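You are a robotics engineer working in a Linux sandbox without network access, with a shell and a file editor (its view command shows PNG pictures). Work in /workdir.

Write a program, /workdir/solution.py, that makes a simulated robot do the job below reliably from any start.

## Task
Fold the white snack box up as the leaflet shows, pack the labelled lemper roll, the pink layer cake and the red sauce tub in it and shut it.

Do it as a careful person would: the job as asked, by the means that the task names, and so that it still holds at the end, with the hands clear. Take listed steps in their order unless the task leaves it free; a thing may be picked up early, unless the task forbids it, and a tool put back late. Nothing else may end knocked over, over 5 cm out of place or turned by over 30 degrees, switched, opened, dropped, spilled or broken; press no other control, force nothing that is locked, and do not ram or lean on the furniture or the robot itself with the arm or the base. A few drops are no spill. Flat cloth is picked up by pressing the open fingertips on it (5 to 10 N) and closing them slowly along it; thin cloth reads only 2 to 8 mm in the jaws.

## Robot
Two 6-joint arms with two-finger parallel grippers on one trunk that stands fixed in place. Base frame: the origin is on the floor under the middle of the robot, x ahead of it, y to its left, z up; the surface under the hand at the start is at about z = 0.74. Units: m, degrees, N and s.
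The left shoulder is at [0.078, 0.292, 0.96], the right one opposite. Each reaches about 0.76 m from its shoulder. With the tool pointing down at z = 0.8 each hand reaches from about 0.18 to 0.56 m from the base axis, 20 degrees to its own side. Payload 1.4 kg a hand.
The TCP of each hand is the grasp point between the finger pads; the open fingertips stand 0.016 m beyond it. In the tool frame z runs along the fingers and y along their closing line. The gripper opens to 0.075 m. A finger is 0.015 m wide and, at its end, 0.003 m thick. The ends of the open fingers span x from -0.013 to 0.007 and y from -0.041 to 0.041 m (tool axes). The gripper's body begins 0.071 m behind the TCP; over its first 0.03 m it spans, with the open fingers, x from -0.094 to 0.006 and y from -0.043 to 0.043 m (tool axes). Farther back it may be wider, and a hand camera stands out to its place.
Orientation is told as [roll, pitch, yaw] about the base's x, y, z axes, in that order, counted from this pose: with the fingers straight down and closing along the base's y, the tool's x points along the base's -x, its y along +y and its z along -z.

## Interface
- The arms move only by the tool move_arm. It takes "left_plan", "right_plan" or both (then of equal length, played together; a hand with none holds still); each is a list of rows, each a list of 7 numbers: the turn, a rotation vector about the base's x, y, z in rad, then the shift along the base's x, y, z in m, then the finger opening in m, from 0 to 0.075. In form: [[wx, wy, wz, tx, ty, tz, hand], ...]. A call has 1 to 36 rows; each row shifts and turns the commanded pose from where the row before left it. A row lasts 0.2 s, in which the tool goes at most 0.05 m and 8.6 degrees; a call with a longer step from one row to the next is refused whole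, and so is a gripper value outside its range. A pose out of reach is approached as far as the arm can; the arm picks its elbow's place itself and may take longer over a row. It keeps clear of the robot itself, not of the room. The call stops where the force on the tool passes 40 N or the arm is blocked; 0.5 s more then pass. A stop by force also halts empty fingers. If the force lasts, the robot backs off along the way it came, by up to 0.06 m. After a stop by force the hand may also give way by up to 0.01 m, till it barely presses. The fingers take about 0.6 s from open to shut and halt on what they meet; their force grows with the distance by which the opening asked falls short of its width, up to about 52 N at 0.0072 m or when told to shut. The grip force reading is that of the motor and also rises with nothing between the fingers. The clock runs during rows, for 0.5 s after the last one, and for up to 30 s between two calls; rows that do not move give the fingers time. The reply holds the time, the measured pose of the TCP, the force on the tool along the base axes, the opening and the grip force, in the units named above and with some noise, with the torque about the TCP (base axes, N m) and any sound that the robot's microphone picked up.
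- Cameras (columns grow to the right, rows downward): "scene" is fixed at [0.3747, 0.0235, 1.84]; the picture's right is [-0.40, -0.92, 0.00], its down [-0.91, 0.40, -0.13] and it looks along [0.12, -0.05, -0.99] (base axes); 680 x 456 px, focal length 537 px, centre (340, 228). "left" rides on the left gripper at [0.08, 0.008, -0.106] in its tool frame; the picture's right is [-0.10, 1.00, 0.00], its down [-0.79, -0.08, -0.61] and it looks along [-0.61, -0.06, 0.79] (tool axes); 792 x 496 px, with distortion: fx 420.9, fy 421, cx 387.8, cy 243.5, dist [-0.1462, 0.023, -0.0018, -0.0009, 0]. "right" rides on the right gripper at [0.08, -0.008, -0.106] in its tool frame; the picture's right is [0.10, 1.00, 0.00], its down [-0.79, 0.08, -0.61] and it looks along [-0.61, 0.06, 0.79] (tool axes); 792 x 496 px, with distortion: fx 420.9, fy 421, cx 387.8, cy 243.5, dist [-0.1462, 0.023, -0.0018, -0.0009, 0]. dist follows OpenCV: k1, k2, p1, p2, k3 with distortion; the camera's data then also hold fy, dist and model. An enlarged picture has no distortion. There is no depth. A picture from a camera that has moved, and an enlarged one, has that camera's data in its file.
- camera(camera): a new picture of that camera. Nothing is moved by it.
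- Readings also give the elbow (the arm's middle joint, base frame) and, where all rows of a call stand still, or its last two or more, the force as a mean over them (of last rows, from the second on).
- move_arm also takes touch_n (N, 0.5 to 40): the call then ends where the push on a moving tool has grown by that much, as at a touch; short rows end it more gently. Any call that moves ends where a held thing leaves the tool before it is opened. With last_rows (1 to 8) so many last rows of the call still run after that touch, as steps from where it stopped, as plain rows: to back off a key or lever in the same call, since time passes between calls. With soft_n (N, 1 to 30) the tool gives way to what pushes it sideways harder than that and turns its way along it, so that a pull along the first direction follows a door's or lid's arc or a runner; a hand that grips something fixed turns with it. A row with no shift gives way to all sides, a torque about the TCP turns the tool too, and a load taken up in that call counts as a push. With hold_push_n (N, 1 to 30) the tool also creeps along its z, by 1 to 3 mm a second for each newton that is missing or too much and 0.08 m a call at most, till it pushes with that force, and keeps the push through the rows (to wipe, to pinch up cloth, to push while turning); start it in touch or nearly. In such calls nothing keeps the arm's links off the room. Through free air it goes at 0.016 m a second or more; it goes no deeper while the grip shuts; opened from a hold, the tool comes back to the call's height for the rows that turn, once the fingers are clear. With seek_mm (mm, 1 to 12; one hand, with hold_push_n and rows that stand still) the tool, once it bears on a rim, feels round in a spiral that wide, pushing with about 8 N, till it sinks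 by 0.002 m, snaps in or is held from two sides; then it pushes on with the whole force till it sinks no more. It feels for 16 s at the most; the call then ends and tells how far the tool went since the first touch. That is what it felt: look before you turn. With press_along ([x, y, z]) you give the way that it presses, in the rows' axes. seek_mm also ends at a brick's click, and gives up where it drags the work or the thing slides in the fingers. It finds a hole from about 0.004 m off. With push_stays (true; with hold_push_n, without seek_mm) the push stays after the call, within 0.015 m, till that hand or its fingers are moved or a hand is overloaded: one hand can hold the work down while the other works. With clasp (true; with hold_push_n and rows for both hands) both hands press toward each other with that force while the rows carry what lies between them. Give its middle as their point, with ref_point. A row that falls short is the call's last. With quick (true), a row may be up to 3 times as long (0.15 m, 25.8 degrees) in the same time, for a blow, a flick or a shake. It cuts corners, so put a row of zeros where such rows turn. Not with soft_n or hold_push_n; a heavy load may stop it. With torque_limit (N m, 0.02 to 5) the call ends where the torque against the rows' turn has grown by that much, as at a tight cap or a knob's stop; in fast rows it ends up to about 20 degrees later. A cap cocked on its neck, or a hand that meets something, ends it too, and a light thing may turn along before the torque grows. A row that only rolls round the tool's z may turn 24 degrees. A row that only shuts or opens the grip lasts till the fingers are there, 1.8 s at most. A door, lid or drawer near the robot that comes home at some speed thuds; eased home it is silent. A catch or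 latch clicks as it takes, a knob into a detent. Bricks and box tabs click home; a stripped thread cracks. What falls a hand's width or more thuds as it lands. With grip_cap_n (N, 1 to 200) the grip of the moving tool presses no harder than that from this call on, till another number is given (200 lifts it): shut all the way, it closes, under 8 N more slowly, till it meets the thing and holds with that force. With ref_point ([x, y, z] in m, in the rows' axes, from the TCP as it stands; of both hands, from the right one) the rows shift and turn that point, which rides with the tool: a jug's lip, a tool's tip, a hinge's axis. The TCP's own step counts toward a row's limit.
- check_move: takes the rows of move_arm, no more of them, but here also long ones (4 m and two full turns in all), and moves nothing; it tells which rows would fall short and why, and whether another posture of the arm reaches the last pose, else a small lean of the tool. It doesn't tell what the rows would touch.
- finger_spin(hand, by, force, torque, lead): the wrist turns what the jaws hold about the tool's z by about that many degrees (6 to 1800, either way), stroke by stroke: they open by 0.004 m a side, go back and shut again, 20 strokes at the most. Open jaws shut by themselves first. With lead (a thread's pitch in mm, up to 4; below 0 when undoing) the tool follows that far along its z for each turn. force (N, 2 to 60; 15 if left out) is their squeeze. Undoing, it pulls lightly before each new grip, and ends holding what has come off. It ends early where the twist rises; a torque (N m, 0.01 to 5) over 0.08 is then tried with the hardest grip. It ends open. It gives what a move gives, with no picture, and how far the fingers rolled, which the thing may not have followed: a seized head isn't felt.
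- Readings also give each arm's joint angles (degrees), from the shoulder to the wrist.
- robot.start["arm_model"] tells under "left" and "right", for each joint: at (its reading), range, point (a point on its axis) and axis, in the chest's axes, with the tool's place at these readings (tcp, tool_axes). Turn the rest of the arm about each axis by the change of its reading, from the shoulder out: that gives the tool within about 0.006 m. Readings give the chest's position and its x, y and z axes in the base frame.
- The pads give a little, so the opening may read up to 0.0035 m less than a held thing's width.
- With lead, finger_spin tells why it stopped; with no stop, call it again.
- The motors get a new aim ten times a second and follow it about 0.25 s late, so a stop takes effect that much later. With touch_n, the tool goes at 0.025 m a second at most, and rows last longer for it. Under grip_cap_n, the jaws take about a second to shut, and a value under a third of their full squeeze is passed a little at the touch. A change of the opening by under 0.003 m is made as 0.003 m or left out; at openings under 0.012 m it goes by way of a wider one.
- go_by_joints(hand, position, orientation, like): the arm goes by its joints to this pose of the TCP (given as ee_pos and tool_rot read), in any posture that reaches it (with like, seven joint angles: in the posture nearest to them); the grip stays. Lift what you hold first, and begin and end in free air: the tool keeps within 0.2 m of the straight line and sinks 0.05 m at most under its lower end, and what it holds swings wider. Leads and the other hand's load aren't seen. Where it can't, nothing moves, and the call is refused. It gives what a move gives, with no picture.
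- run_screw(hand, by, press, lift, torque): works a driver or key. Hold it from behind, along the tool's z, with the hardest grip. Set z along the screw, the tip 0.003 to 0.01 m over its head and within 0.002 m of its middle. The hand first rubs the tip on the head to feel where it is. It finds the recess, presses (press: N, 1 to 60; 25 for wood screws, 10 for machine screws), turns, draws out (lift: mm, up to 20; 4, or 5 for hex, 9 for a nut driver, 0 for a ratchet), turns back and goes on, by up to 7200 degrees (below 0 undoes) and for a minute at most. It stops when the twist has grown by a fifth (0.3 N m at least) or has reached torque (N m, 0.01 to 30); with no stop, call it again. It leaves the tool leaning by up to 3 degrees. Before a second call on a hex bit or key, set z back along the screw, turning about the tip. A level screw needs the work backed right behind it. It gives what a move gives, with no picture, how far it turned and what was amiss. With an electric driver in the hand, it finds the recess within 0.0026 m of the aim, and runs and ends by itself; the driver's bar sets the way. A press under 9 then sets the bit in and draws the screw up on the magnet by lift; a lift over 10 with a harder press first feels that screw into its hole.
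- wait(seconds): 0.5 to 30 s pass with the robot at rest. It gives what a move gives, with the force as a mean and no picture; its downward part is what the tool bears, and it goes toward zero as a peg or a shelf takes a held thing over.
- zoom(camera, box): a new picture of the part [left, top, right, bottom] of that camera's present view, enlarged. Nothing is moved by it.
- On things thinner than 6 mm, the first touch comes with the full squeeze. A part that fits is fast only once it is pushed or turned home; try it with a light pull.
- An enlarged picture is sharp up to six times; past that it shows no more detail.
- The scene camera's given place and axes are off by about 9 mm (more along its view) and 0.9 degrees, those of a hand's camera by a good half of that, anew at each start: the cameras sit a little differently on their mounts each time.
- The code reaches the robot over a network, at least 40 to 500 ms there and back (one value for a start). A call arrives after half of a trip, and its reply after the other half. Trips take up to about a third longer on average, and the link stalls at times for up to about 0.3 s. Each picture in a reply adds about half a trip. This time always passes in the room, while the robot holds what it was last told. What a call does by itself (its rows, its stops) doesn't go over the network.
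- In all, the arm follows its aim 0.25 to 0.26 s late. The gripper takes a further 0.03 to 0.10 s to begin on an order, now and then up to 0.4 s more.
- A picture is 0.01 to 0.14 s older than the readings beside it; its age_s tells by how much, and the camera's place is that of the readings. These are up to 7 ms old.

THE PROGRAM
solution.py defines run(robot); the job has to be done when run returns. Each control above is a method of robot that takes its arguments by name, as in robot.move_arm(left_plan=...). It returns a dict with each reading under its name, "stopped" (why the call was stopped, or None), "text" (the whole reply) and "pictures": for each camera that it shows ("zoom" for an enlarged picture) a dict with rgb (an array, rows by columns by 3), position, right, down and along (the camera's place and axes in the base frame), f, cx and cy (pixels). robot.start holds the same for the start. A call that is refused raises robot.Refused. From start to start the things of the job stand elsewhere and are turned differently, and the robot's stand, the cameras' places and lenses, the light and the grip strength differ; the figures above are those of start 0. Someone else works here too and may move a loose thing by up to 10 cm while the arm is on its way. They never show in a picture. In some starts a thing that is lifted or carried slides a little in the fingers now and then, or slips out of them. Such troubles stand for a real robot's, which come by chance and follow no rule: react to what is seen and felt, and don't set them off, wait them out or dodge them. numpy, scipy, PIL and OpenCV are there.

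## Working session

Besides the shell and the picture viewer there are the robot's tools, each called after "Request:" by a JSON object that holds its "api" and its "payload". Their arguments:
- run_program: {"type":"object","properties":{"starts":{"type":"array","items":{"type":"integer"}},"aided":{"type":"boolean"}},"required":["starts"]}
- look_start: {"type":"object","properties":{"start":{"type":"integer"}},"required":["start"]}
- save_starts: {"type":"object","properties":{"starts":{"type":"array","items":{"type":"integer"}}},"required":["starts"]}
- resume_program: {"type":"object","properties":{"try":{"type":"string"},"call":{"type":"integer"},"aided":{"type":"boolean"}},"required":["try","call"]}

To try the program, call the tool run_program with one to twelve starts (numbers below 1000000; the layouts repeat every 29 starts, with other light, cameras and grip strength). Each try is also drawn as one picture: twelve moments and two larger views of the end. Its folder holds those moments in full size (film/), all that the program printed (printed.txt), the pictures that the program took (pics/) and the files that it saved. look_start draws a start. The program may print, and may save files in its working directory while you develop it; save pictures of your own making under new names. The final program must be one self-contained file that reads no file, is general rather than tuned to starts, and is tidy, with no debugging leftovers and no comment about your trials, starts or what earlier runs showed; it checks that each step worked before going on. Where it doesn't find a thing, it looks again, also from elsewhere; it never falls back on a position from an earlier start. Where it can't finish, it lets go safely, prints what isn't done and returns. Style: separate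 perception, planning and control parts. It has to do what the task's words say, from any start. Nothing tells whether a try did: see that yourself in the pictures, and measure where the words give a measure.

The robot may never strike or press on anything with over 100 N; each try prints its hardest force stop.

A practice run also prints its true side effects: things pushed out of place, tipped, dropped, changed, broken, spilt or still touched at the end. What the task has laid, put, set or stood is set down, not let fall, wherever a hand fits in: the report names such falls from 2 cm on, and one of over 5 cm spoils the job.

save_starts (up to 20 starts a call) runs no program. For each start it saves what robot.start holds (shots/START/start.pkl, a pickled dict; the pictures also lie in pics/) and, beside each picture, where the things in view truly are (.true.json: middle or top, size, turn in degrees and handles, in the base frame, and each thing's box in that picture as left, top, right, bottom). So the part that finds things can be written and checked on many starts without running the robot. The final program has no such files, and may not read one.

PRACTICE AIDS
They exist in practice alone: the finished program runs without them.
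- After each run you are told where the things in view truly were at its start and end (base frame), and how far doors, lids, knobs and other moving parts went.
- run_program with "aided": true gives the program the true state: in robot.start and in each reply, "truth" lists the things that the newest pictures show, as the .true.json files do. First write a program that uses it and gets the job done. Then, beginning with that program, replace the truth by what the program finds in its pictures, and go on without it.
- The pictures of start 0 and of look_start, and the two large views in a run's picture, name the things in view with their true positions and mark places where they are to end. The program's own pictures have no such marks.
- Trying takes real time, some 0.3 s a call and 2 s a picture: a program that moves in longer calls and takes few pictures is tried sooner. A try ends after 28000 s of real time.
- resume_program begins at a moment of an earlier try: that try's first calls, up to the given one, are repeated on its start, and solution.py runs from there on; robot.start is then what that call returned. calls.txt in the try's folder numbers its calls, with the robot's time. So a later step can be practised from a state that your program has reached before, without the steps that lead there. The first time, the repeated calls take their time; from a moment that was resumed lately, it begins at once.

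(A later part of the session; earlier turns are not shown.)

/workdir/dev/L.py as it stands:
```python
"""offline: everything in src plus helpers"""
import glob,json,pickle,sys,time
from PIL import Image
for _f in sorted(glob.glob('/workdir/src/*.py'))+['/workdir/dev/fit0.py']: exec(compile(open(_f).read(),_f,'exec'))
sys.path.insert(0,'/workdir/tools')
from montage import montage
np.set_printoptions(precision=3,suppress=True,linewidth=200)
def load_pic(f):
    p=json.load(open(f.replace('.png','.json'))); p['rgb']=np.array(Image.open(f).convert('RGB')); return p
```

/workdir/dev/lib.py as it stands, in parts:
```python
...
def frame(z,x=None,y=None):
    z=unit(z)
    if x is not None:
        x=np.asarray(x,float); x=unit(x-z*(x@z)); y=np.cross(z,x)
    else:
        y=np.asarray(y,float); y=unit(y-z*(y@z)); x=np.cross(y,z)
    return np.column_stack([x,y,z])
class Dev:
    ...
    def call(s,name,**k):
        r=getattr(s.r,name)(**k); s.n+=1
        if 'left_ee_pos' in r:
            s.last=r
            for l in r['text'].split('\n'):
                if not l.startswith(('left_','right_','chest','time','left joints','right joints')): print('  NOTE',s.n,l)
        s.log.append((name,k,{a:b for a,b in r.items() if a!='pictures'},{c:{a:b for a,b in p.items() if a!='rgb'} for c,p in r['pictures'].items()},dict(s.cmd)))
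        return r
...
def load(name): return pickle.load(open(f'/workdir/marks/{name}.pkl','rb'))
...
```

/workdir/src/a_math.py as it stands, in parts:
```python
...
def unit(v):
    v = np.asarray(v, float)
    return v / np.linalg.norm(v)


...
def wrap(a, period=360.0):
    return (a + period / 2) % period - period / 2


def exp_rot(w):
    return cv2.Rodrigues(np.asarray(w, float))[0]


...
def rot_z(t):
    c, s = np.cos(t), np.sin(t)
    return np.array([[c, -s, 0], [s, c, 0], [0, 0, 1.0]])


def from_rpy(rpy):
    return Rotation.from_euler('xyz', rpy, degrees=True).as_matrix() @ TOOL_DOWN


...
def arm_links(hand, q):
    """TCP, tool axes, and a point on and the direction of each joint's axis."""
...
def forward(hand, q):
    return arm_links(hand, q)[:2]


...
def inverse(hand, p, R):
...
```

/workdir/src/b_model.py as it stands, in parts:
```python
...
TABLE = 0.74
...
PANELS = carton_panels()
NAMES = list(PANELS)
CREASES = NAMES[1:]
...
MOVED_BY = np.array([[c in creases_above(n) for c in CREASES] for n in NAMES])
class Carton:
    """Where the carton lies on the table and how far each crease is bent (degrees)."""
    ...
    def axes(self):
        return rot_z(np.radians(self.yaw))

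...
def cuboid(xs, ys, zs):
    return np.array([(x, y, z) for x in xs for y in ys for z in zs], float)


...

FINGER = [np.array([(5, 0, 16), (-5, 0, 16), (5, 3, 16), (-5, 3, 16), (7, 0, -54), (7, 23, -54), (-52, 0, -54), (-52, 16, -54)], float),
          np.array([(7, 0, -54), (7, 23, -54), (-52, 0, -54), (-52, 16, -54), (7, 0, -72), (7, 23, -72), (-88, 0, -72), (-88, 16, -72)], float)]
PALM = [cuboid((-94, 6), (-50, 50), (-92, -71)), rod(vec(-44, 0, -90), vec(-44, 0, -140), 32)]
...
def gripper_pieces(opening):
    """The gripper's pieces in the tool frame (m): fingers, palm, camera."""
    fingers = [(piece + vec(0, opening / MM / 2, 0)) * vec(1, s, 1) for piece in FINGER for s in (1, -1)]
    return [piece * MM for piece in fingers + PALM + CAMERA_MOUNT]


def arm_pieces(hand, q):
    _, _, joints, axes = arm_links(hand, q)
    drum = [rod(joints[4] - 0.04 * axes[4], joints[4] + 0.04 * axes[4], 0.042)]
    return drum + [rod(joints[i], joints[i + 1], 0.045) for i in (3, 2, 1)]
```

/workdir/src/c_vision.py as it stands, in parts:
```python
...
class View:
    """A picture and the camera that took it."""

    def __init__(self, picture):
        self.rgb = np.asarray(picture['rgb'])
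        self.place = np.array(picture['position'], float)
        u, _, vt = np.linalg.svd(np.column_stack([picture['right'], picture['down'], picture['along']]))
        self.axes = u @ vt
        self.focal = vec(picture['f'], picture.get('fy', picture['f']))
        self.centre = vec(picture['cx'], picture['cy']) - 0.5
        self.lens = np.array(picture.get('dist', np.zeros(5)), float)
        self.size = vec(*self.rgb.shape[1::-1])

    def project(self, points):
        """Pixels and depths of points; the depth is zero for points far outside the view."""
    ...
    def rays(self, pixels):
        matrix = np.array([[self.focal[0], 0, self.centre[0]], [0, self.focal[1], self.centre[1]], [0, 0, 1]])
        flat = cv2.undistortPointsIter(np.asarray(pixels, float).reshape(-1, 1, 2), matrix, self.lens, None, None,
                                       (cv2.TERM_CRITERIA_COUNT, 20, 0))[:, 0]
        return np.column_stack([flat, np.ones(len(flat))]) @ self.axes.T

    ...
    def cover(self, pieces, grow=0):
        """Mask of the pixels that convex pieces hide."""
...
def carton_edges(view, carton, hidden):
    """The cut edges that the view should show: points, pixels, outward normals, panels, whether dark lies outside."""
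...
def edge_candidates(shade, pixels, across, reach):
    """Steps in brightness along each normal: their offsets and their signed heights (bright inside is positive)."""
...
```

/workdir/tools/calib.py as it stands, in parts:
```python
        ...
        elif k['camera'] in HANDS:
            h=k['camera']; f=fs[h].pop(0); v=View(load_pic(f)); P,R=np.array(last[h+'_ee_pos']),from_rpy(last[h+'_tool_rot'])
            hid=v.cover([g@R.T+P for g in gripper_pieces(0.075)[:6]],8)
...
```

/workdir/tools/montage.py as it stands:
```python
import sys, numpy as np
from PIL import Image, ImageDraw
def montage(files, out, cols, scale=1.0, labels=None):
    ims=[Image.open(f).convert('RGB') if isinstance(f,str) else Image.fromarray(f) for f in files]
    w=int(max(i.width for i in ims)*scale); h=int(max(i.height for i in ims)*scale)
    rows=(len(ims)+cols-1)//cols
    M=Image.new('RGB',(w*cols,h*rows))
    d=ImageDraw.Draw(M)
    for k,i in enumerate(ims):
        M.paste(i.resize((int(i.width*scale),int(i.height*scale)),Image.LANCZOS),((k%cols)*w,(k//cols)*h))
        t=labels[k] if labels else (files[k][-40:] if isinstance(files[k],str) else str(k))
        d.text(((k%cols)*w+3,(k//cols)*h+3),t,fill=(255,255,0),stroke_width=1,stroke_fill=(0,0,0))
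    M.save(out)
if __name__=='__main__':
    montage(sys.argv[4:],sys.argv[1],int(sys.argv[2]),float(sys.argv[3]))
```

View /workdir/view/a.png

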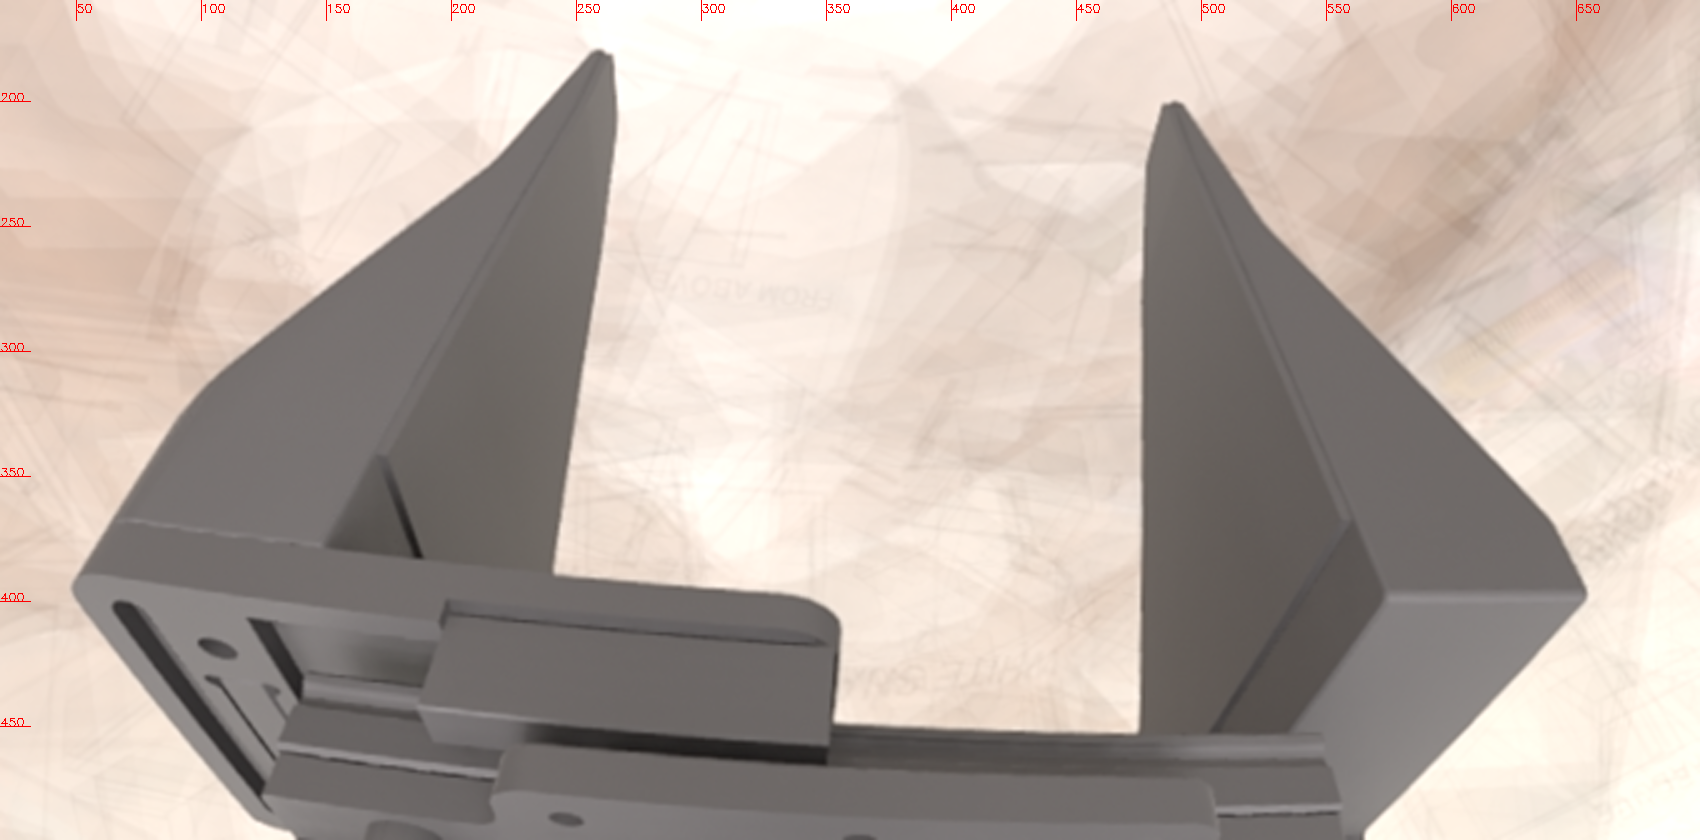

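```bash
cd /workdir; cat > tools/fingers.py <<'EOF'
import sys; sys.path.insert(0,'/workdir/dev')
from L import *
from scipy.optimize import least_squares
data=[]
for s in range(29):
    st=pickle.load(open(f'/workdir/shots/{s}/start.pkl','rb'))
    for h in HANDS:
        v=View(st['pictures'][h]); P,R=np.array(st[h+'_ee_pos']),from_rpy(st[h+'_tool_rot'])
        v.place,v.axes=(v.place-P)@R,R.T@v.axes; data.append([s,h,v,st[h+'_opening'],v.place.copy(),v.axes.copy()])
for h in HANDS: print(h,np.mean([d[4] for d in data if d[1]==h],0)*1e3,np.std([d[4] for d in data if d[1]==h],0)*1e3,np.mean([d[5] for d in data if d[1]==h],0).round(4).tolist())
v=[d for d in data if d[:2]==[28,'right']][0][2]; pl=v.place+vec(-1.8,5.2,-2.5)*MM
Lp=[(97.5,318.7),(217.5,224.7),(258,179.5),(264.3,182),(266.3,207.5)]; Rp=[(639.5,367.5),(525.5,250.7),(492,200.3),(484.7,202),(478,227.5)]
V=[]
for a,b in zip(Lp,Rp):
    ra,rb=v.rays([a,b]); m=vec(1,-1,1); t=np.linalg.lstsq(np.c_[ra*m,-rb],pl-pl*m,rcond=None)[0]; V.append(((pl+ra*t[0])*m+pl+rb*t[1])/2/MM-vec(0,37.5,0))
r=v.rays([(475.5,380)])[0]; V.append((pl+r*(0.0375-pl[1])/r[1])/MM-vec(0,37.5,0)); V=np.array(V); print(V.round(1))
ts=[np.linspace(0.08,0.92,n) for n in (24,12,2,6,20)]
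W=np.array([[(1-t)*(k==i)+t*(k==i+1) for k in range(6)] for i,T in enumerate(ts) for t in T]); seg=np.array([i for i,T in enumerate(ts) for t in T])
def model(V,g):
    P=W@V+vec(0,g/MM/2,0); T=V[seg+1]-V[seg]; T/=np.linalg.norm(T,axis=1)[:,None]
    return np.vstack([P,P*vec(1,-1,1)])*MM,np.vstack([T,-T*vec(1,-1,1)])
Xs=np.zeros((len(data),6)); prior=np.r_[[0.005]*3,[0.008]*3]; V0=V.copy()
def setv(d,x): d[2].place=d[4]+x[:3]; d[2].axes=exp_rot(x[3:])@d[5]
for it in range(6):
    HH=np.zeros((18,18)); bb=np.zeros(18); sc=[]
    for k,d in enumerate(data):
        v=d[2]; shade=cv2.GaussianBlur(v.rgb[...,0].astype(np.float32),(0,0),0.6); x=Xs[k]
        for reach,sig in (((70,(35,25,18,12)),(25,(10,7,5)),(10,(3,2))) if it<2 else ())+((4,(1.3,1,1)),):
            setv(d,x); P,T=model(V,d[3]); px=v.project(P)[0]; st=v.project(P+T*MM)[0]-px; n=np.c_[-st[:,1],st[:,0]]; n/=np.linalg.norm(n,axis=1)[:,None]
            off,hh=edge_candidates(shade,px,n,reach); S=np.clip((-hh-0.08)/0.2,0,1)
            pull=np.stack([((v.project(P+e*1e-4)[0]-px)*n).sum(1)/1e-4 for e in np.eye(3)],1); J=np.hstack([-pull,-np.cross(P-v.place,pull)]); dx=np.zeros(6)
            for sg in sig:
                for _ in range(2):
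                    like=S*np.exp(-.5*((off-(J@dx)[:,None])/sg)**2); tot=like.sum(1); tg=(like*off).sum(1)/(tot+1e-9); w=tot/(tot+.15)/sg**2
                    H=J.T@(J*w[:,None])+np.diag(prior**-2.); dx=np.linalg.solve(H,J.T@(w*tg)-x/prior**2)
            x=x+dx
        Xs[k]=x; sc.append((tot/(tot+.15)).mean()); res=tg-J@dx
        if sc[-1]>0.6:
            pm=pull*np.repeat([[1,1,1],[1,-1,1]],len(W),0)*MM; JV=(np.vstack([W,W])[:,:,None]*pm[:,None]).reshape(len(P),18)
            B=J.T@(JV*w[:,None]); HH+=JV.T@(JV*w[:,None])-B.T@np.linalg.solve(H,B); bb+=JV.T@(w*res)
    pv=np.ones((6,3))*3.; pv[3:,1]=0.3; V0[3:,1]=0
    if it: V=V+np.linalg.solve(HH+np.diag(pv.ravel()**-2),bb-((V-V0)/pv**2).ravel()).reshape(6,3)
    ok=np.array(sc)>0.6; print(it,ok.sum(),np.median(sc).round(2),(Xs[ok,:3].mean(0)*1e3).round(1),(Xs[ok,:3].std(0)*1e3).round(1),np.degrees(Xs[ok,3:].std(0)).round(2))
print(V.round(2).tolist()); print(np.round(sc,2))
for k,d in enumerate(data):
    if d[0] in (28,23,20): print(d[:2],(Xs[k,:3]*1e3).round(1),np.degrees(Xs[k,3:]).round(2),round(sc[k],2))
EOF
python tools/fingers.py
```

```text
left [  79.532    7.782 -105.95 ] [0.402 0.382 0.297] [[-0.0975, -0.787, -0.6092], [0.9952, -0.0771, -0.0597], [0.0, -0.6121, 0.7908]]
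right [  79.355   -7.757 -106.395] [0.707 0.518 0.834] [[0.0977, -0.7869, -0.6092], [0.9952, 0.0773, 0.0597], [0.0001, -0.6122, 0.7907]]
[[ 52.6 -15.7 -89.5]
 [ 34.3 -10.4 -51.3]
 [ 35.6 -14.1 -37.2]
 [ 33.1 -14.3 -33.8]
 [ 27.4 -14.6 -34.9]
 [-34.5   0.  -31.7]]
0 50 0.67 [ 0.2  0.3 -3.6] [2.2 6.  4. ] [1.81 1.27 1.66]
1 50 0.67 [ 0.1  0.4 -3.6] [2.1 6.  3.9] [1.83 1.26 1.69]
2 0 0.19 [nan nan nan] [nan nan nan] [nan nan nan]
3 0 0.19 [nan nan nan] [nan nan nan] [nan nan nan]
4 0 0.25 [nan nan nan] [nan nan nan] [nan nan nan]
5 0 0.26 [nan nan nan] [nan nan nan] [nan nan nan]
[[52.58, -15.71, -89.45], [34.32, -10.36, -51.33], [35.6, -14.07, -37.17], [33.08, -0.0, -33.81], [27.35, 0.0, -34.92], [-34.5, 0.0, -31.67]]
[0.17 0.02 0.17 0.03 0.26 0.21 0.34 0.13 0.42 0.27 0.26 0.42 0.27 0.26 0.27 0.27 0.02 0.22 0.06 0.37 0.37 0.05 0.29 0.02 0.03 0.41 0.31 0.26 0.2  0.29 0.29 0.31 0.45 0.27 0.07 0.46 0.29 0.26 0.16
 0.24 0.33 0.26 0.27 0.05 0.26 0.39 0.1  0.38 0.08 0.34 0.27 0.22 0.28 0.05 0.32 0.03 0.2  0.18]
[20, 'left'] [ 1.7 -2.6 -1.4] [ 0.24 -0.96 -0.79] 0.33
[20, 'right'] [ 6.4 -0.6 -4.5] [ 0.33 -0.98 -0.11] 0.26
[23, 'left'] [-0.7  1.3  1.9] [ 0.75 -0.12  0.49] 0.1
[23, 'right'] [ 3.7  4.9 -8.7] [0.6  1.31 0.21] 0.38
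[28, 'left'] [ 0.6  1.9 -2.8] [-0.25 -0.79 -0.47] 0.2
[28, 'right'] [ 2.1  2.6 -9.5] [-0.29 -0.4  -0.53] 0.18/workdir/tools/fingers.py:43: RuntimeWarning: Mean of empty slice.
  ok=np.array(sc)>0.6; print(it,ok.sum(),np.median(sc).round(2),(Xs[ok,:3].mean(0)*1e3).round(1),(Xs[ok,:3].std(0)*1e3).round(1),np.degrees(Xs[ok,3:].std(0)).round(2))
numpy/_core/_methods.py:136: RuntimeWarning: invalid value encountered in divide
  ret = um.true_divide(
numpy/_core/_methods.py:222: RuntimeWarning: Degrees of freedom <= 0 for slice
  ret = _var(a, axis=axis, dtype=dtype, out=out, ddof=ddof,
numpy/_core/_methods.py:180: RuntimeWarning: invalid value encountered in divide
  arrmean = um.true_divide(arrmean, div, out=arrmean,
numpy/_core/_methods.py:211: RuntimeWarning: invalid value encountered in divide
  ret = um.true_divide(
```

```bash
cd /workdir; python - <<'EOF'
s=open('tools/fingers.py').read()
i=s.index("V=[]\n"); j=s.index("ts=[np")
s=s[:i]+'''def pad(px,sg): r=v.rays([px])[0]; return (pl+r*(sg*0.0375-pl[1])/r[1])/MM*vec(1,sg,1)-vec(0,37.5,0)
print([pad(p,-1).round(1) for p in Lp[3:]+[(240.7,388.7),(171,342)]],[pad(p,1).round(1) for p in Rp[3:]+[(475.5,452),(558,367),(573,398)]])
tip=(pad(Lp[3],-1)+pad(Rp[3],1))/2; base=pad((558,367),1); nn=np.cross(tip-base,Y)
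def face(px): r=v.rays([px])[0]; return (pl+r*((tip*MM-pl)@nn)/(r@nn))/MM-vec(0,37.5,0)
V=np.array([face(p) for p in Rp[:3]]+[tip,pad(Rp[4],1),pad((475.5,380),1)]); print(V.round(1))
'''+s[j:]
open('tools/fingers.py','w').write(s)
EOF
python tools/fingers.py 2>&1 | tail -28
```

```text
left [  79.532    7.782 -105.95 ] [0.402 0.382 0.297] [[-0.0975, -0.787, -0.6092], [0.9952, -0.0771, -0.0597], [0.0, -0.6121, 0.7908]]
right [  79.355   -7.757 -106.395] [0.707 0.518 0.834] [[0.0977, -0.7869, -0.6092], [0.9952, 0.0773, 0.0597], [0.0001, -0.6122, 0.7907]]
[array([ 2.9,  0. , 17.2]), array([-7.5,  0. , 17. ]), array([-42.8,   0. , -35. ]), array([ 11.7,   0. , -59.7])] [array([7.1, 0. , 9.1]), array([-3.1,  0. ,  8.8]), array([-45.7,   0. , -50.7]), array([ 14.5,   0. , -61.9]), array([ 15.9,   0. , -69.7])]
[[ 14.5  18.4 -61.8]
 [  9.    6.3 -18.3]
 [  4.9   4.2  14.5]
 [  5.    0.   13.2]
 [ -3.1   0.    8.8]
 [-34.5   0.  -31.7]]
0 57 0.73 [ 2.7 -0.6 -6.6] [3.7 2.7 5.5] [0.51 0.41 0.28]
1 57 0.73 [ 2.7 -0.6 -6.6] [3.7 2.7 5.5] [0.51 0.41 0.28]
2 46 0.67 [ 1.  -0.7 -1.2] [4.1 2.6 5.5] [0.26 0.31 0.21]
3 58 0.77 [ 0.1 -0.6  0.2] [3.9 3.  5.4] [0.29 0.33 0.21]
4 58 0.77 [ 0.4 -0.6 -0.5] [3.9 3.  5.4] [0.28 0.32 0.23]
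5 58 0.77 [ 0.4 -0.6 -0.5] [3.9 3.  5.4] [0.28 0.32 0.23]
[[9.86, 22.97, -60.27], [7.67, 6.21, -14.16], [7.39, 1.74, 12.01], [5.32, -0.23, 14.37], [-5.89, -0.93, 11.18], [-38.08, 0.32, -27.66]]
[0.75 0.83 0.77 0.8  0.78 0.75 0.71 0.67 0.81 0.85 0.82 0.76 0.78 0.73 0.71 0.8  0.76 0.77 0.71 0.73 0.76 0.79 0.84 0.79 0.8  0.71 0.81 0.78 0.71 0.85 0.7  0.8  0.79 0.8  0.8  0.76 0.84 0.66 0.65
 0.77 0.68 0.83 0.77 0.72 0.8  0.77 0.77 0.74 0.79 0.83 0.73 0.83 0.82 0.76 0.71 0.82 0.67 0.77]
[20, 'left'] [ 1.8  1.5 -2.9] [-0.15  0.32 -0.02] 0.68
[20, 'right'] [ 4.7 -2.   0.2] [ 0.68 -0.21 -0.31] 0.83
[23, 'left'] [-2.8  1.   8. ] [ 0.17  0.09 -0.06] 0.77
[23, 'right'] [  9.4   1.5 -11.8] [ 0.01  0.16 -0.23] 0.74
[28, 'left'] [-5.7  3.6  4.2] [ 0.27 -0.31  0.12] 0.67
[28, 'right'] [-2.4  3.6 -1.2] [ 0.02  0.23 -0.33] 0.77
```

```bash
cd /workdir; sed -i 's/for it in range(6):/for it in range(12):/; s/if it<2 else ())+((4,(1.3,1,1)),)/if it<2 else ((10,(4,3,2)),))+((4,(1.3,1,1)),)/; s/pv=np.ones((6,3))\*3.; pv\[3:,1\]=0.3/pv=np.ones((6,3))*3.; pv[3:,1]=0.05/' tools/fingers.py; cat >> tools/fingers.py <<'EOF'
ims=[]
for k in (9,16,47,56):
    d=data[k]; setv(d,Xs[k]); v=d[2]; px=v.project(model(V,d[3])[0])[0]; im=cv2.resize((255*(v.rgb/255.)**0.6).astype(np.uint8),None,fx=3,fy=3,interpolation=cv2.INTER_CUBIC)
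    for p in px: cv2.circle(im,tuple(((p+.5)*3-.5).round().astype(int)),2,(0,255,0),-1)
    y0=int(px[:,1].min()*3)-30; x0=int(px[36:38,0].mean()*3)-150; ims.append(im[y0:y0+400,x0:x0+960])
montage(ims,'/workdir/view/a.png',2,1.0)
EOF
python tools/fingers.py 2>&1 | tail -11
```

```text
10 58 0.77 [ 0.5 -0.6 -0.7] [3.9 2.9 5.5] [0.34 0.34 0.22]
11 58 0.77 [ 0.5 -0.6 -0.7] [3.9 2.9 5.5] [0.34 0.34 0.22]
[[11.02, 21.88, -60.79], [7.75, 6.21, -14.36], [6.64, 2.15, 13.35], [4.71, 0.01, 15.17], [-7.66, -0.12, 13.56], [-37.39, 0.08, -28.26]]
[0.75 0.83 0.77 0.8  0.78 0.76 0.71 0.66 0.82 0.86 0.81 0.76 0.79 0.72 0.71 0.81 0.75 0.77 0.71 0.73 0.76 0.79 0.84 0.79 0.79 0.71 0.82 0.78 0.71 0.84 0.69 0.81 0.79 0.8  0.79 0.77 0.83 0.65 0.65
 0.77 0.68 0.84 0.77 0.72 0.81 0.77 0.77 0.74 0.79 0.83 0.72 0.83 0.82 0.76 0.71 0.83 0.67 0.77]
[20, 'left'] [ 1.8  1.3 -3. ] [-0.28  0.32 -0.07] 0.68
[20, 'right'] [ 4.7 -1.7 -0.1] [ 0.84 -0.13 -0.27] 0.84
[23, 'left'] [-2.8  0.7  7.9] [ 0.01  0.1  -0.08] 0.77
[23, 'right'] [  9.4   1.7 -12.1] [ 0.11  0.23 -0.2 ] 0.74
[28, 'left'] [-5.5  3.5  4.1] [ 0.1  -0.4   0.15] 0.67
[28, 'right'] [-2.3  3.7 -1.3] [ 0.08  0.18 -0.33] 0.77
```

View /workdir/view/a.png

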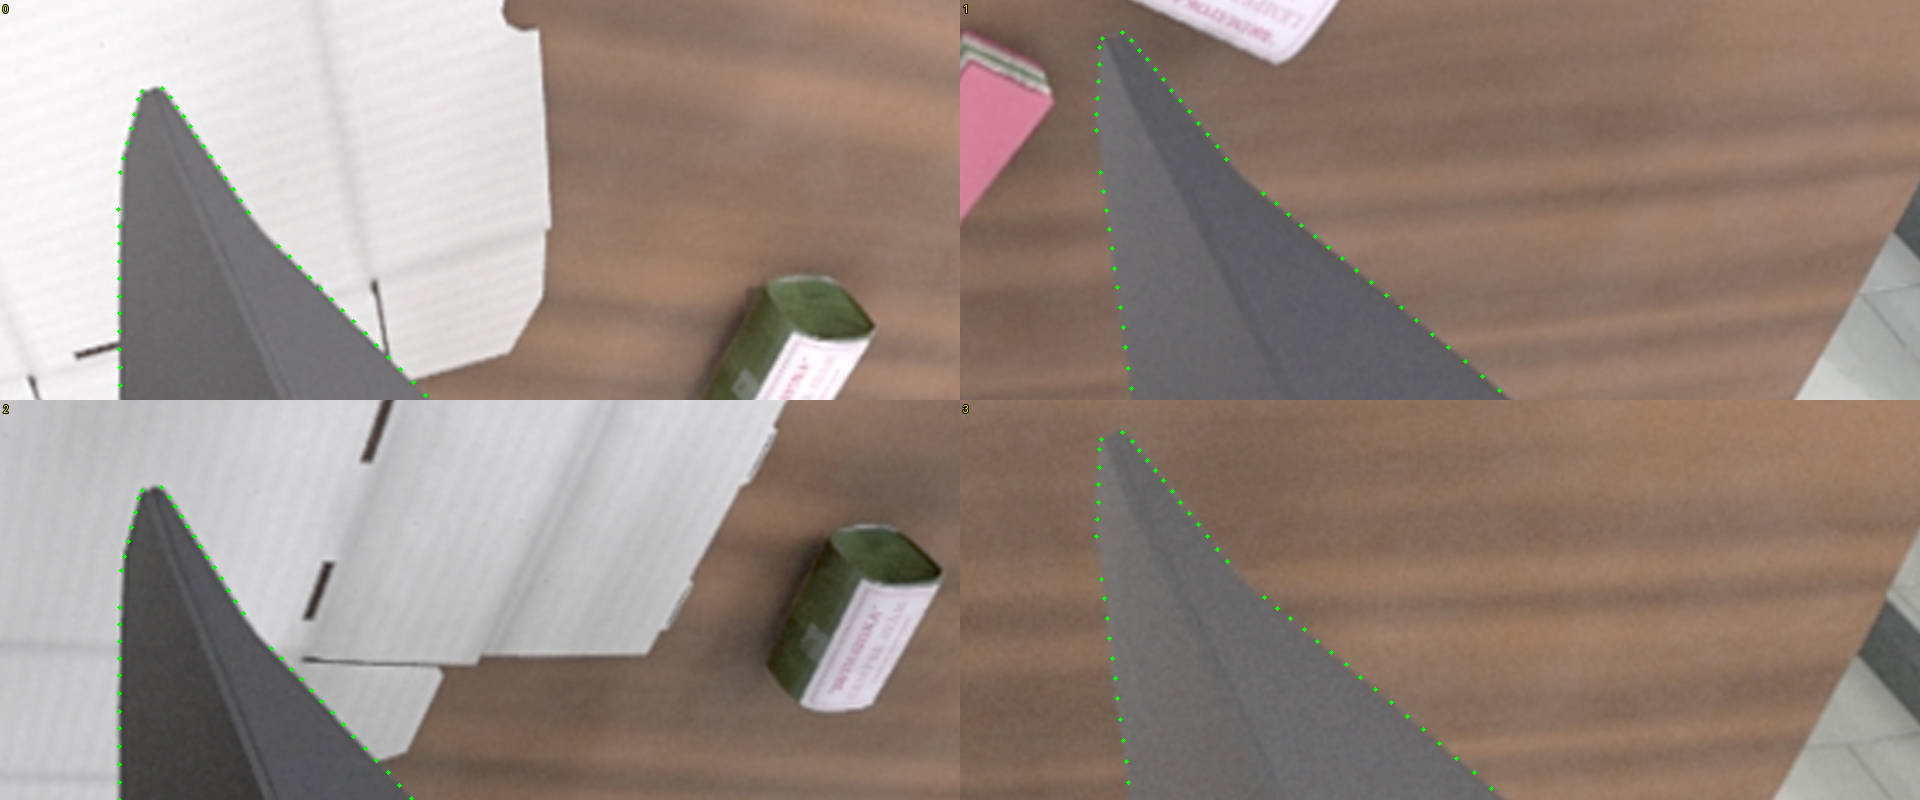

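```bash
cd /workdir; cat >> src/c_vision.py <<'EOF'


FINGER_OUTLINE = np.array([(10.5, 21.9, -60.1), (7.3, 6.2, -13.7), (6.1, 2.15, 14.0), (4.2, 0, 15.9), (-8.2, 0, 14.3),
                           (-37.9, 0, -27.6)])
LINK_MASSES = (1.47, 0.98, 0.47, 0.4, 0.6)
JOINT_GIVE = vec(0.0005, 0.0005, 0.0023, 0.009, 0.012, 0.005)


def finger_edges(opening):
    """Points on the outline of both fingers and the outline's direction there, in the tool frame."""
    counts = (24, 12, 2, 6, 20)
    points = np.vstack([a + np.outer(np.linspace(0.08, 0.92, n), b - a)
                        for a, b, n in zip(FINGER_OUTLINE, FINGER_OUTLINE[1:], counts)]) * MM + Y * opening / 2
    along = np.repeat([unit(d) for d in np.diff(FINGER_OUTLINE, axis=0)], counts, 0)
    flip = vec(1, -1, 1)
    return np.vstack([points, points * flip]), np.vstack([along, -along * flip])


def gravity_torques(hand, q):
    _, R, joints, axes = arm_links(hand, q)
    centres = [*((joints[1:4] + joints[2:5]) / 2), joints[4], joints[4] + 0.07 * R[:, 2]]
    moments = [np.cross(c - joints, -9.81 * m * Z) * (np.arange(6) < k)[:, None]
               for k, c, m in zip(range(2, 7), centres, LINK_MASSES)]
    return (sum(moments) * axes).sum(1)


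def pixel_pull(view, points, pixels, across):
    """How far each pixel moves along its normal for each metre that its point moves along x, y, z."""
    return np.stack([((view.project(points + e * 1e-4)[0] - pixels) * across).sum(1) / 1e-4 for e in (X, Y, Z)], 1)


def settle_on_edges(J, offset, strength, weight, sigmas, information, deviation):
    """Step of the parameters that lays predicted edges on found ones, matching ever more narrowly."""
    step = np.zeros(J.shape[1])
    for sigma in np.repeat(sigmas, 2):
        like = strength * np.exp(-0.5 * ((offset - (J @ step)[:, None]) / sigma) ** 2)
        total = like.sum(1)
        target = (like * offset).sum(1) / (total + 1e-9)
        found = total / (total + 0.15)
        w = weight * found / (2 * sigma) ** 2
        H = J.T @ (J * w[:, None]) + information
        step = np.linalg.solve(H, J.T @ (w * target) - information @ deviation)
    return step, H, found


WIDE_SEARCH = ((70, (35, 25, 18, 12)), (25, (10, 7, 5)), (10, (3, 2)), (4, (1.3, 1, 1)))


class Estimate:
    """What is known of the cameras' mounts, the joints' offsets and the carton, with its covariance."""
    MOUNT = {'left': slice(0, 6), 'right': slice(6, 12), 'scene': slice(12, 18)}
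    OFFSETS = {'left': slice(18, 24), 'right': slice(24, 30)}
    PLACE, BENDS, SIZE = slice(30, 33), slice(33, 33 + len(CREASES)), 33 + len(CREASES)

    def __init__(self):
        self.x = np.zeros(self.SIZE)
        hand = [0.004, 0.004, 0.006] + [0.007] * 3
        offsets = list(np.radians([0.8, 1.0, 1.3, 2.2, 1.3, 1.8]))
        self.cov = np.diag(np.square(2 * hand + [0.007, 0.007, 0.012] + [0.012] * 3 + 2 * offsets + [1e-4] * (self.SIZE - 30)))

    def carton(self, x=None):
        x = self.x if x is None else x
        place = x[self.PLACE]
        return Carton(place[:2], np.degrees(place[2]), zip(CREASES, np.degrees(x[self.BENDS])))

    def reset(self, i, value, spread):
        self.x[i] = value
        self.cov[i, :] = self.cov[:, i] = 0
        self.cov[i, i] = spread ** 2

    def expect_place(self, centre, yaw, shift, twist):
        for i, value, spread in zip(range(30, 33), (*centre[:2], np.radians(yaw)), (shift, shift, np.radians(twist))):
            self.reset(i, value, spread)

    def doubt_place(self, shift, twist):
        self.cov[self.PLACE, self.PLACE] += np.diag(np.square([shift, shift, np.radians(twist)]))

    def expect_bend(self, crease, degrees, spread):
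        self.reset(33 + CREASES.index(crease), np.radians(degrees), np.radians(spread))

    def doubt_bends(self, creases, spread):
        for crease in creases:
            i = 33 + CREASES.index(crease)
            self.cov[i, i] += np.radians(spread) ** 2

    def bend_spread(self, crease):
        i = 33 + CREASES.index(crease)
        return np.degrees(np.sqrt(self.cov[i, i]))

    def joint_error(self, hand, q, x=None):
        return (self.x if x is None else x)[self.OFFSETS[hand]] + JOINT_GIVE * gravity_torques(hand, q)

    def aim_view(self, view, x=None):
        """Puts the view where its camera truly is; gives the derivative of that pose (shift, turn) by the state."""
        x = self.x if x is None else x
        mount = x[self.MOUNT[view.camera]]
        G = np.zeros((6, self.SIZE))
        if view.camera == 'scene':
            view.place, view.axes = view.given[0] + mount[:3], exp_rot(mount[3:]) @ view.given[1]
            G[:, self.MOUNT['scene']] = np.eye(6)
            return G
        hand, q = view.camera, view.joints[view.camera]
        p0, R0 = forward(hand, q)
        p, R, joints, axes = arm_links(hand, q + self.joint_error(hand, q, x))
        view.place = p + R @ ((view.given[0] - p0) @ R0 + mount[:3])
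        view.axes = R @ exp_rot(mount[3:]) @ R0.T @ view.given[1]
        G[:, self.MOUNT[hand]] = np.kron(np.eye(2), R)
        G[:, self.OFFSETS[hand]] = np.vstack([np.cross(axes, view.place - joints).T, axes.T])
        return G

    def robot_cover(self, view):
        """The pixels that the arms may hide."""
        self.aim_view(view)
        mask = np.zeros(view.rgb.shape[:2], bool)
        for hand in HANDS:
            q = view.joints[hand] + self.joint_error(hand, view.joints[hand])
            p, R = forward(hand, q)
            pieces = [piece @ R.T + p for piece in gripper_pieces(view.openings[hand])]
            if hand == view.camera:
                mask |= view.cover(pieces[:5] + [slider_piece(view.openings[hand], hand) @ R.T + p], 7)
            else:
                mask |= view.cover(pieces + arm_pieces(hand, q), 5)
        return mask

    def learn_mount(self, view):
        """Finds a hand camera's place on its gripper from the outline of the fingers; tells how well that fits."""
        hand, part = view.camera, self.MOUNT[view.camera]
        shade = cv2.GaussianBlur(view.rgb[..., 0].astype(np.float32), (0, 0), 0.6)
        information, x, q = np.linalg.inv(self.cov), self.x.copy(), view.joints[hand]
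        local, along = finger_edges(view.openings[hand])
        for reach, sigmas in WIDE_SEARCH:
            G = self.aim_view(view, x)
            p, R = forward(hand, q + self.joint_error(hand, q, x))
            points = local @ R.T + p
            pixels = view.project(points)[0]
            run = view.project(points + along @ R.T * MM)[0] - pixels
            across = np.column_stack([-run[:, 1], run[:, 0]]) / np.linalg.norm(run, axis=1)[:, None]
            offset, height = edge_candidates(shade, pixels, across, reach)
            pull = pixel_pull(view, points, pixels, across)
            J = np.zeros((len(points), self.SIZE))
            J[:, part] = -np.hstack([pull, np.cross(points - view.place, pull)]) @ G[:, part]
            step, H, found = settle_on_edges(J, offset, np.clip((-height - 0.08) / 0.2, 0, 1), 2.0, sigmas,
                                             information, x - self.x)
            x += step
        if found.mean() > 0.55:
            self.x, self.cov = x, np.linalg.inv(H)
        return found.mean()

    def fit_carton(self, view, hidden, start, search):
        """Fits the state to the carton's edges in a view, beginning at the state `start`."""
        shade = cv2.GaussianBlur(view.rgb[..., 1:].mean(2).astype(np.float32), (0, 0), 0.6)
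        wobble = vec(*[0.001] * 3, *[0.003] * 3) * (0.2 if view.camera == 'scene' else 1.0)
        information = np.zeros((self.SIZE + 6,) * 2)
        information[:-6, :-6], information[-6:, -6:] = np.linalg.inv(self.cov), np.diag(wobble ** -2)
        x, mean = np.r_[start, np.zeros(6)], np.r_[self.x, np.zeros(6)]
        for reach, sigmas in search:
            G = np.hstack([self.aim_view(view, x), np.eye(6)])
            view.place, view.axes = view.place + x[-6:-3], exp_rot(x[-3:]) @ view.axes
            carton = self.carton(x)
            points, pixels, across, panel, dark, weight = carton_edges(view, carton, hidden)
            if len(points) < 12:
                return None
            offset, height = edge_candidates(shade, pixels, across, reach)
            pull = pixel_pull(view, points, pixels, across)
            frames = carton.frames()
            hinges = np.array([frames[c][0] @ PANELS[c].crease * MM + frames[c][1] for c in CREASES])
            axes = np.array([frames[c][0] @ PANELS[c].axis for c in CREASES])
            J = -np.hstack([pull, np.cross(points - view.place, pull)]) @ G
            J[:, self.PLACE] = np.column_stack([pull[:, :2], np.cross(points - carton.centre, pull)[:, 2]])
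            J[:, self.BENDS] = (np.cross(axes, points[:, None] - hinges) * pull[:, None]).sum(2) * MOVED_BY[panel]
            step, H, found = settle_on_edges(J, offset, edge_strength(height, dark), weight, sigmas, information, x - mean)
            x += step
        return Fit(x[:-6], np.linalg.inv(H)[:-6, :-6], pixels, panel, found, weight)

    def accept(self, fit):
        self.x, self.cov = fit.x, (fit.cov + fit.cov.T) / 2


def edge_strength(height, dark):
    return np.where(dark[:, None], np.clip((height - 0.08) / 0.25, 0, 1), np.clip((abs(height) - 0.025) / 0.08, 0, 1))


class Fit:
    def __init__(self, x, cov, pixels, panel, found, weight):
        self.x, self.cov, self.pixels, self.panel, self.found, self.weight = x, cov, pixels, panel, found, weight
        self.score = found @ weight / weight.sum()

    def support(self, name):
        """How many edge points of a panel are in view, and the share of them that was found."""
        w = self.weight * (self.panel == NAMES.index(name))
        return w.sum(), self.found @ w / (w.sum() + 1e-9)


def table_map(view, image, z, cell):
    """The image as it lies on a level; rows run along x from MAP_CORNER, columns along y."""
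    x, y = np.meshgrid(np.arange(MAP_CORNER[0], 1.0, cell), np.arange(MAP_CORNER[1], 0.8, cell), indexing='ij')
    pixels = view.project(np.dstack([x, y, np.full_like(x, z)]))[0].astype(np.float32)
    return cv2.remap(image, pixels, None, cv2.INTER_LINEAR)


MAP_CORNER = vec(-0.1, -0.9)


def find_blank(view, hidden):
    """Centre and yaw at which the flat blank's outline best matches the pale area of a view."""
    cell = 0.004
    rgb = cv2.GaussianBlur(view.rgb.astype(np.float32), (0, 0), 0.7)
    level = np.percentile(rgb.min(2), 92)
    pale = np.clip((rgb.min(2) / level - 0.58) / 0.1, -1, 1) * ~hidden
    pale = table_map(view, pale.astype(np.float32), TABLE + 3 * MM, cell)
    half, best = 82, (-np.inf,)
    for yaw in range(-180, 180, 3):
        shape = np.zeros((2 * half + 1,) * 2, np.uint8)
        for panel in PANELS.values():
            corners = panel.hull @ rot_z(np.radians(yaw))[:2, :2].T * MM / cell + half
            cv2.fillConvexPoly(shape, (corners[:, ::-1] * 16).round().astype(np.int32), 1, shift=4)
        rim = cv2.dilate(shape, np.ones((7, 7), np.uint8)) - shape
        band = shape - cv2.erode(shape, np.ones((7, 7), np.uint8))
        template = (band / band.sum() + shape / shape.sum() - 2 * (rim / rim.sum())).astype(np.float32) / 4
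        score = cv2.matchTemplate(pale, template, cv2.TM_CCORR)
        i, j = np.unravel_index(score.argmax(), score.shape)
        best = max(best, (score[i, j], yaw, *(MAP_CORNER + cell * vec(i + half, j + half))))
    return vec(*best[2:]), best[1], best[0]
EOF
python - <<'EOF'
s=open('/workdir/src/c_vision.py').read()
s=s.replace('''    def __init__(self, picture):
        self.rgb''','''    def __init__(self, picture, camera, joints, openings):
        self.camera, self.joints, self.openings = camera, dict(joints), dict(openings)
        self.rgb''').replace('''        self.axes = u @ vt
''','''        self.axes = u @ vt
        self.given = (self.place, self.axes)
''')
open('/workdir/src/c_vision.py','w').write(s)
s=open('/workdir/src/b_model.py').read()
s=s.replace('''def arm_pieces''','''def slider_piece(opening, hand):
    """The plate that carries one finger and reaches across the hand camera's view."""
    ends = (vec(-38, 24) + opening / MM / 2) * SIDE[hand]
    return cuboid((-20, 12), ends, (-80, -66)) * MM


def arm_pieces''').replace("(5, 0, 16), (-5, 0, 16), (5, 3, 16), (-5, 3, 16), (7, 0, -54), (7, 23, -54), (-52, 0, -54), (-52, 16, -54)","(5, 0, 16), (-8, 0, 15), (6, 3, 15), (-8, 3, 15), (11, 0, -58), (11, 22, -58), (-59, 0, -58), (-59, 16, -58)").replace("(7, 0, -54), (7, 23, -54), (-52, 0, -54), (-52, 16, -54), (7, 0, -72), (7, 23, -72), (-88, 0, -72), (-88, 16, -72)","(11, 0, -58), (11, 22, -58), (-59, 0, -58), (-59, 16, -58), (12, 0, -72), (12, 23, -72), (-90, 0, -72), (-90, 16, -72)")
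open('/workdir/src/b_model.py','w').write(s)
EOF
cat > dev/fit0.py <<'EOF'
def draw_fit(view, f, hidden=None, scale=1):
    im = cv2.resize(view.rgb, None, fx=scale, fy=scale, interpolation=cv2.INTER_CUBIC).copy()
    if hidden is not None:
        cs,_=cv2.findContours(hidden.astype(np.uint8),cv2.RETR_LIST,cv2.CHAIN_APPROX_NONE)
        cv2.drawContours(im,[c*scale for c in cs],-1,(0,160,255),1)
    if f is not None:
        for p, g in zip(f.pixels, f.found):
            cv2.circle(im, tuple((((p + 0.5) * scale - 0.5) * 16).round().astype(int)), 20, (0, 220, 0) if g > 0.4 else (255, 0, 0), -1, cv2.LINE_AA, 4)
    return im
def view_of(pic,cam,r):
    return View(pic,cam,{h:inverse(h,np.array(r[h+'_ee_pos']),from_rpy(r[h+'_tool_rot'])) for h in HANDS},{h:r[h+'_opening'] for h in HANDS})
EOF
cat > tools/t_start.py <<'EOF'
import sys; sys.path.insert(0,'/workdir/dev')
from L import *
ims=[]
for s in range(29):
    st=pickle.load(open(f'/workdir/shots/{s}/start.pkl','rb')); E=Estimate()
    t=[a for a in json.load(open(f'/workdir/shots/{s}/pics/000_scene.true.json'))['things'] if a['name']=='white snack box'][0]
    m=[E.learn_mount(view_of(st['pictures'][h],h,st)) for h in HANDS]
    v=view_of(st['pictures']['scene'],'scene',st); hid=E.robot_cover(v); t0=time.time(); c,yaw,sc=find_blank(v,hid); t0=time.time()-t0
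    E.expect_place(c,yaw,0.05,10); F=E.fit_carton(v,hid,E.x,((8,(4,3,2)),(4,(1.3,1,1)))); E.accept(F); out=''
    for h in HANDS:
        vh=view_of(st['pictures'][h],h,st); hh=E.robot_cover(vh); Fh=E.fit_carton(vh,hh,E.x,WIDE_SEARCH)
        if Fh:
            out+=' %s %.2f %3d'%(h[0],Fh.score,Fh.weight.sum())
            if Fh.score>0.6: E.accept(Fh)
    C=E.carton()
    print(s,np.round(m,2),'coarse %.2f'%sc,((c-t['centre'][:2])*1e3).round(0),wrap(yaw-t['yaw']),'fit %.2f'%F.score,out,((C.centre-t['centre'])[:2]*1e3).round(1),round(wrap(C.yaw-t['yaw']),1),'%.1fs'%t0)
    if s in (4,20): ims+=[draw_fit(v,F,hid),draw_fit(vh,Fh,hh)]
montage(ims,'/workdir/view/a.png',2,1.0)
EOF
python tools/t_start.py
```

```text
0 [0.75 0.83] coarse 0.68 [ 16. -21.] 0.0 fit 0.84  l 0.83 279 r 0.83 343 [ 8.1 -0.1] 0.4 0.2s
1 [0.77 0.8 ] coarse 0.60 [-3.  5.] 0.0 fit 0.84  l 0.87 220 r 0.86 303 [11.6  3.4] 0.1 0.2s
2 [0.78 0.76] coarse 0.51 [ 10. -14.] 2.0 fit 0.82  l 0.86 237 r 0.86 299 [-6.6  1.3] 0.9 0.2s
3 [0.7  0.66] coarse 0.54 [-21.  37.] 0.0 fit 0.77  l 0.86 188 r 0.85 263 [-10.5   0.6] -1.3 0.2s
4 [0.82 0.85] coarse 0.73 [ 3. -2.] -1.0 fit 0.82  l 0.72  70 r 0.86 272 [ 1.7 -3.8] -0.9 0.2s
5 [0.81 0.76] coarse 0.53 [-5.  8.] 1.0 fit 0.78  l 0.86 281 r 0.86 300 [0.  3.5] 0.1 0.2s
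6 [0.79 0.72] coarse 0.51 [-2. 13.] -1.0 fit 0.74  r 0.83 269 [0.7 0.5] -0.2 0.2s
7 [0.71 0.81] coarse 0.57 [-6. 15.] 0.0 fit 0.78  l 0.86 343 r 0.85 280 [-6.2 -2.7] 0.4 0.2s
8 [0.75 0.77] coarse 0.54 [-6. 23.] -1.0 fit 0.75  l 0.86 326 r 0.86 247 [0.6 1.2] -0.3 0.2s
9 [0.71 0.73] coarse 0.63 [ 21. -19.] -2.0 fit 0.73  l 0.86 289 r 0.85 305 [ 9.6 -0.3] 0.3 0.2s
10 [0.76 0.79] coarse 0.46 [-8.  1.] 0.0 fit 0.82  l 0.86 280 r 0.86 313 [ 9.4 -4.2] -1.0 0.2s
11 [0.84 0.79] coarse 0.63 [-28.   1.] 1.0 fit 0.82  l 0.86  31 r 0.86 277 [-15.    1.8] -1.2 0.2s
12 [0.79 0.71] coarse 0.63 [  6. -10.] 1.0 fit 0.80  l 0.87 314 r 0.86 352 [-1.3  1.9] 0.3 0.2s
13 [0.82 0.78] coarse 0.65 [-15.  18.] 0.0 fit 0.70  l 0.84  18 r 0.86 249 [-9.9 -2.4] -1.1 0.2s
14 [0.71 0.84] coarse 0.51 [-24. -14.] 1.0 fit 0.78  l 0.86 278 r 0.84 264 [-1.8 -2.7] -0.4 0.2s
15 [0.69 0.81] coarse 0.48 [-1.  6.] -1.0 fit 0.76  l 0.85 313 r 0.85 271 [ 1.8 -4.1] -1.0 0.2s
16 [0.79 0.8 ] coarse 0.57 [0. 8.] -2.0 fit 0.72  l 0.75 111 r 0.76 329 [7.9 4.1] 0.2 0.2s
17 [0.79 0.77] coarse 0.76 [11. -6.] -1.0 fit 0.82  l 0.86  42 r 0.86 313 [-0.5  3.8] 0.2 0.2s
18 [0.83 0.65] coarse 0.73 [-11.  -2.] -1.0 fit 0.81  l 0.81  71 r 0.85 319 [-5.8  3. ] -0.0 0.2s
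19 [0.65 0.77] coarse 0.68 [ -2. -14.] 1.0 fit 0.84  l 0.86 220 r 0.85 265 [-1.2  0.4] -0.1 0.2s
20 [0.68 0.83] coarse 0.72 [15. 20.] -1.0 fit 0.81  l 0.86 253 r 0.86 285 [1.1 0.2] 0.0 0.2s
21 [0.77 0.72] coarse 0.72 [15. 10.] -1.0 fit 0.75  l 0.83 230 r 0.87 313 [-9.6  0.9] 0.6 0.2s
22 [0.8  0.76] coarse 0.43 [10.  7.] 0.0 fit 0.73  l 0.83 281 r 0.86 248 [10.2  4.5] 1.7 0.2s
23 [0.77 0.74] coarse 0.56 [ 8. 14.] -1.0 fit 0.80  l 0.86 342 r 0.86 316 [10.2  1. ] -0.3 0.2s
24 [0.79 0.83] coarse 0.76 [0. 0.] 0.0 fit 0.81  l 0.86  43 r 0.85 244 [-6.7 -6.3] -1.4 0.2s
25 [0.72 0.83] coarse 0.63 [-4.  6.] 1.0 fit 0.86  l 0.87 244 r 0.86 315 [-0.1  1.2] 0.3 0.2s
26 [0.82 0.76] coarse 0.48 [-16.  -8.] 1.0 fit 0.79  l 0.86 267 r 0.86 294 [-1.6  0.3] 1.0 0.2s
27 [0.71 0.82] coarse 0.61 [-7.  7.] 0.0 fit 0.84  l 0.82  61 r 0.86 281 [-3.4  1.3] 0.0 0.2s
28 [0.67 0.77] coarse 0.57 [-2. -0.] 1.0 fit 0.81  l 0.86 242 r 0.86 289 [ 3.2 -0.4] -0.1 0.2s
```

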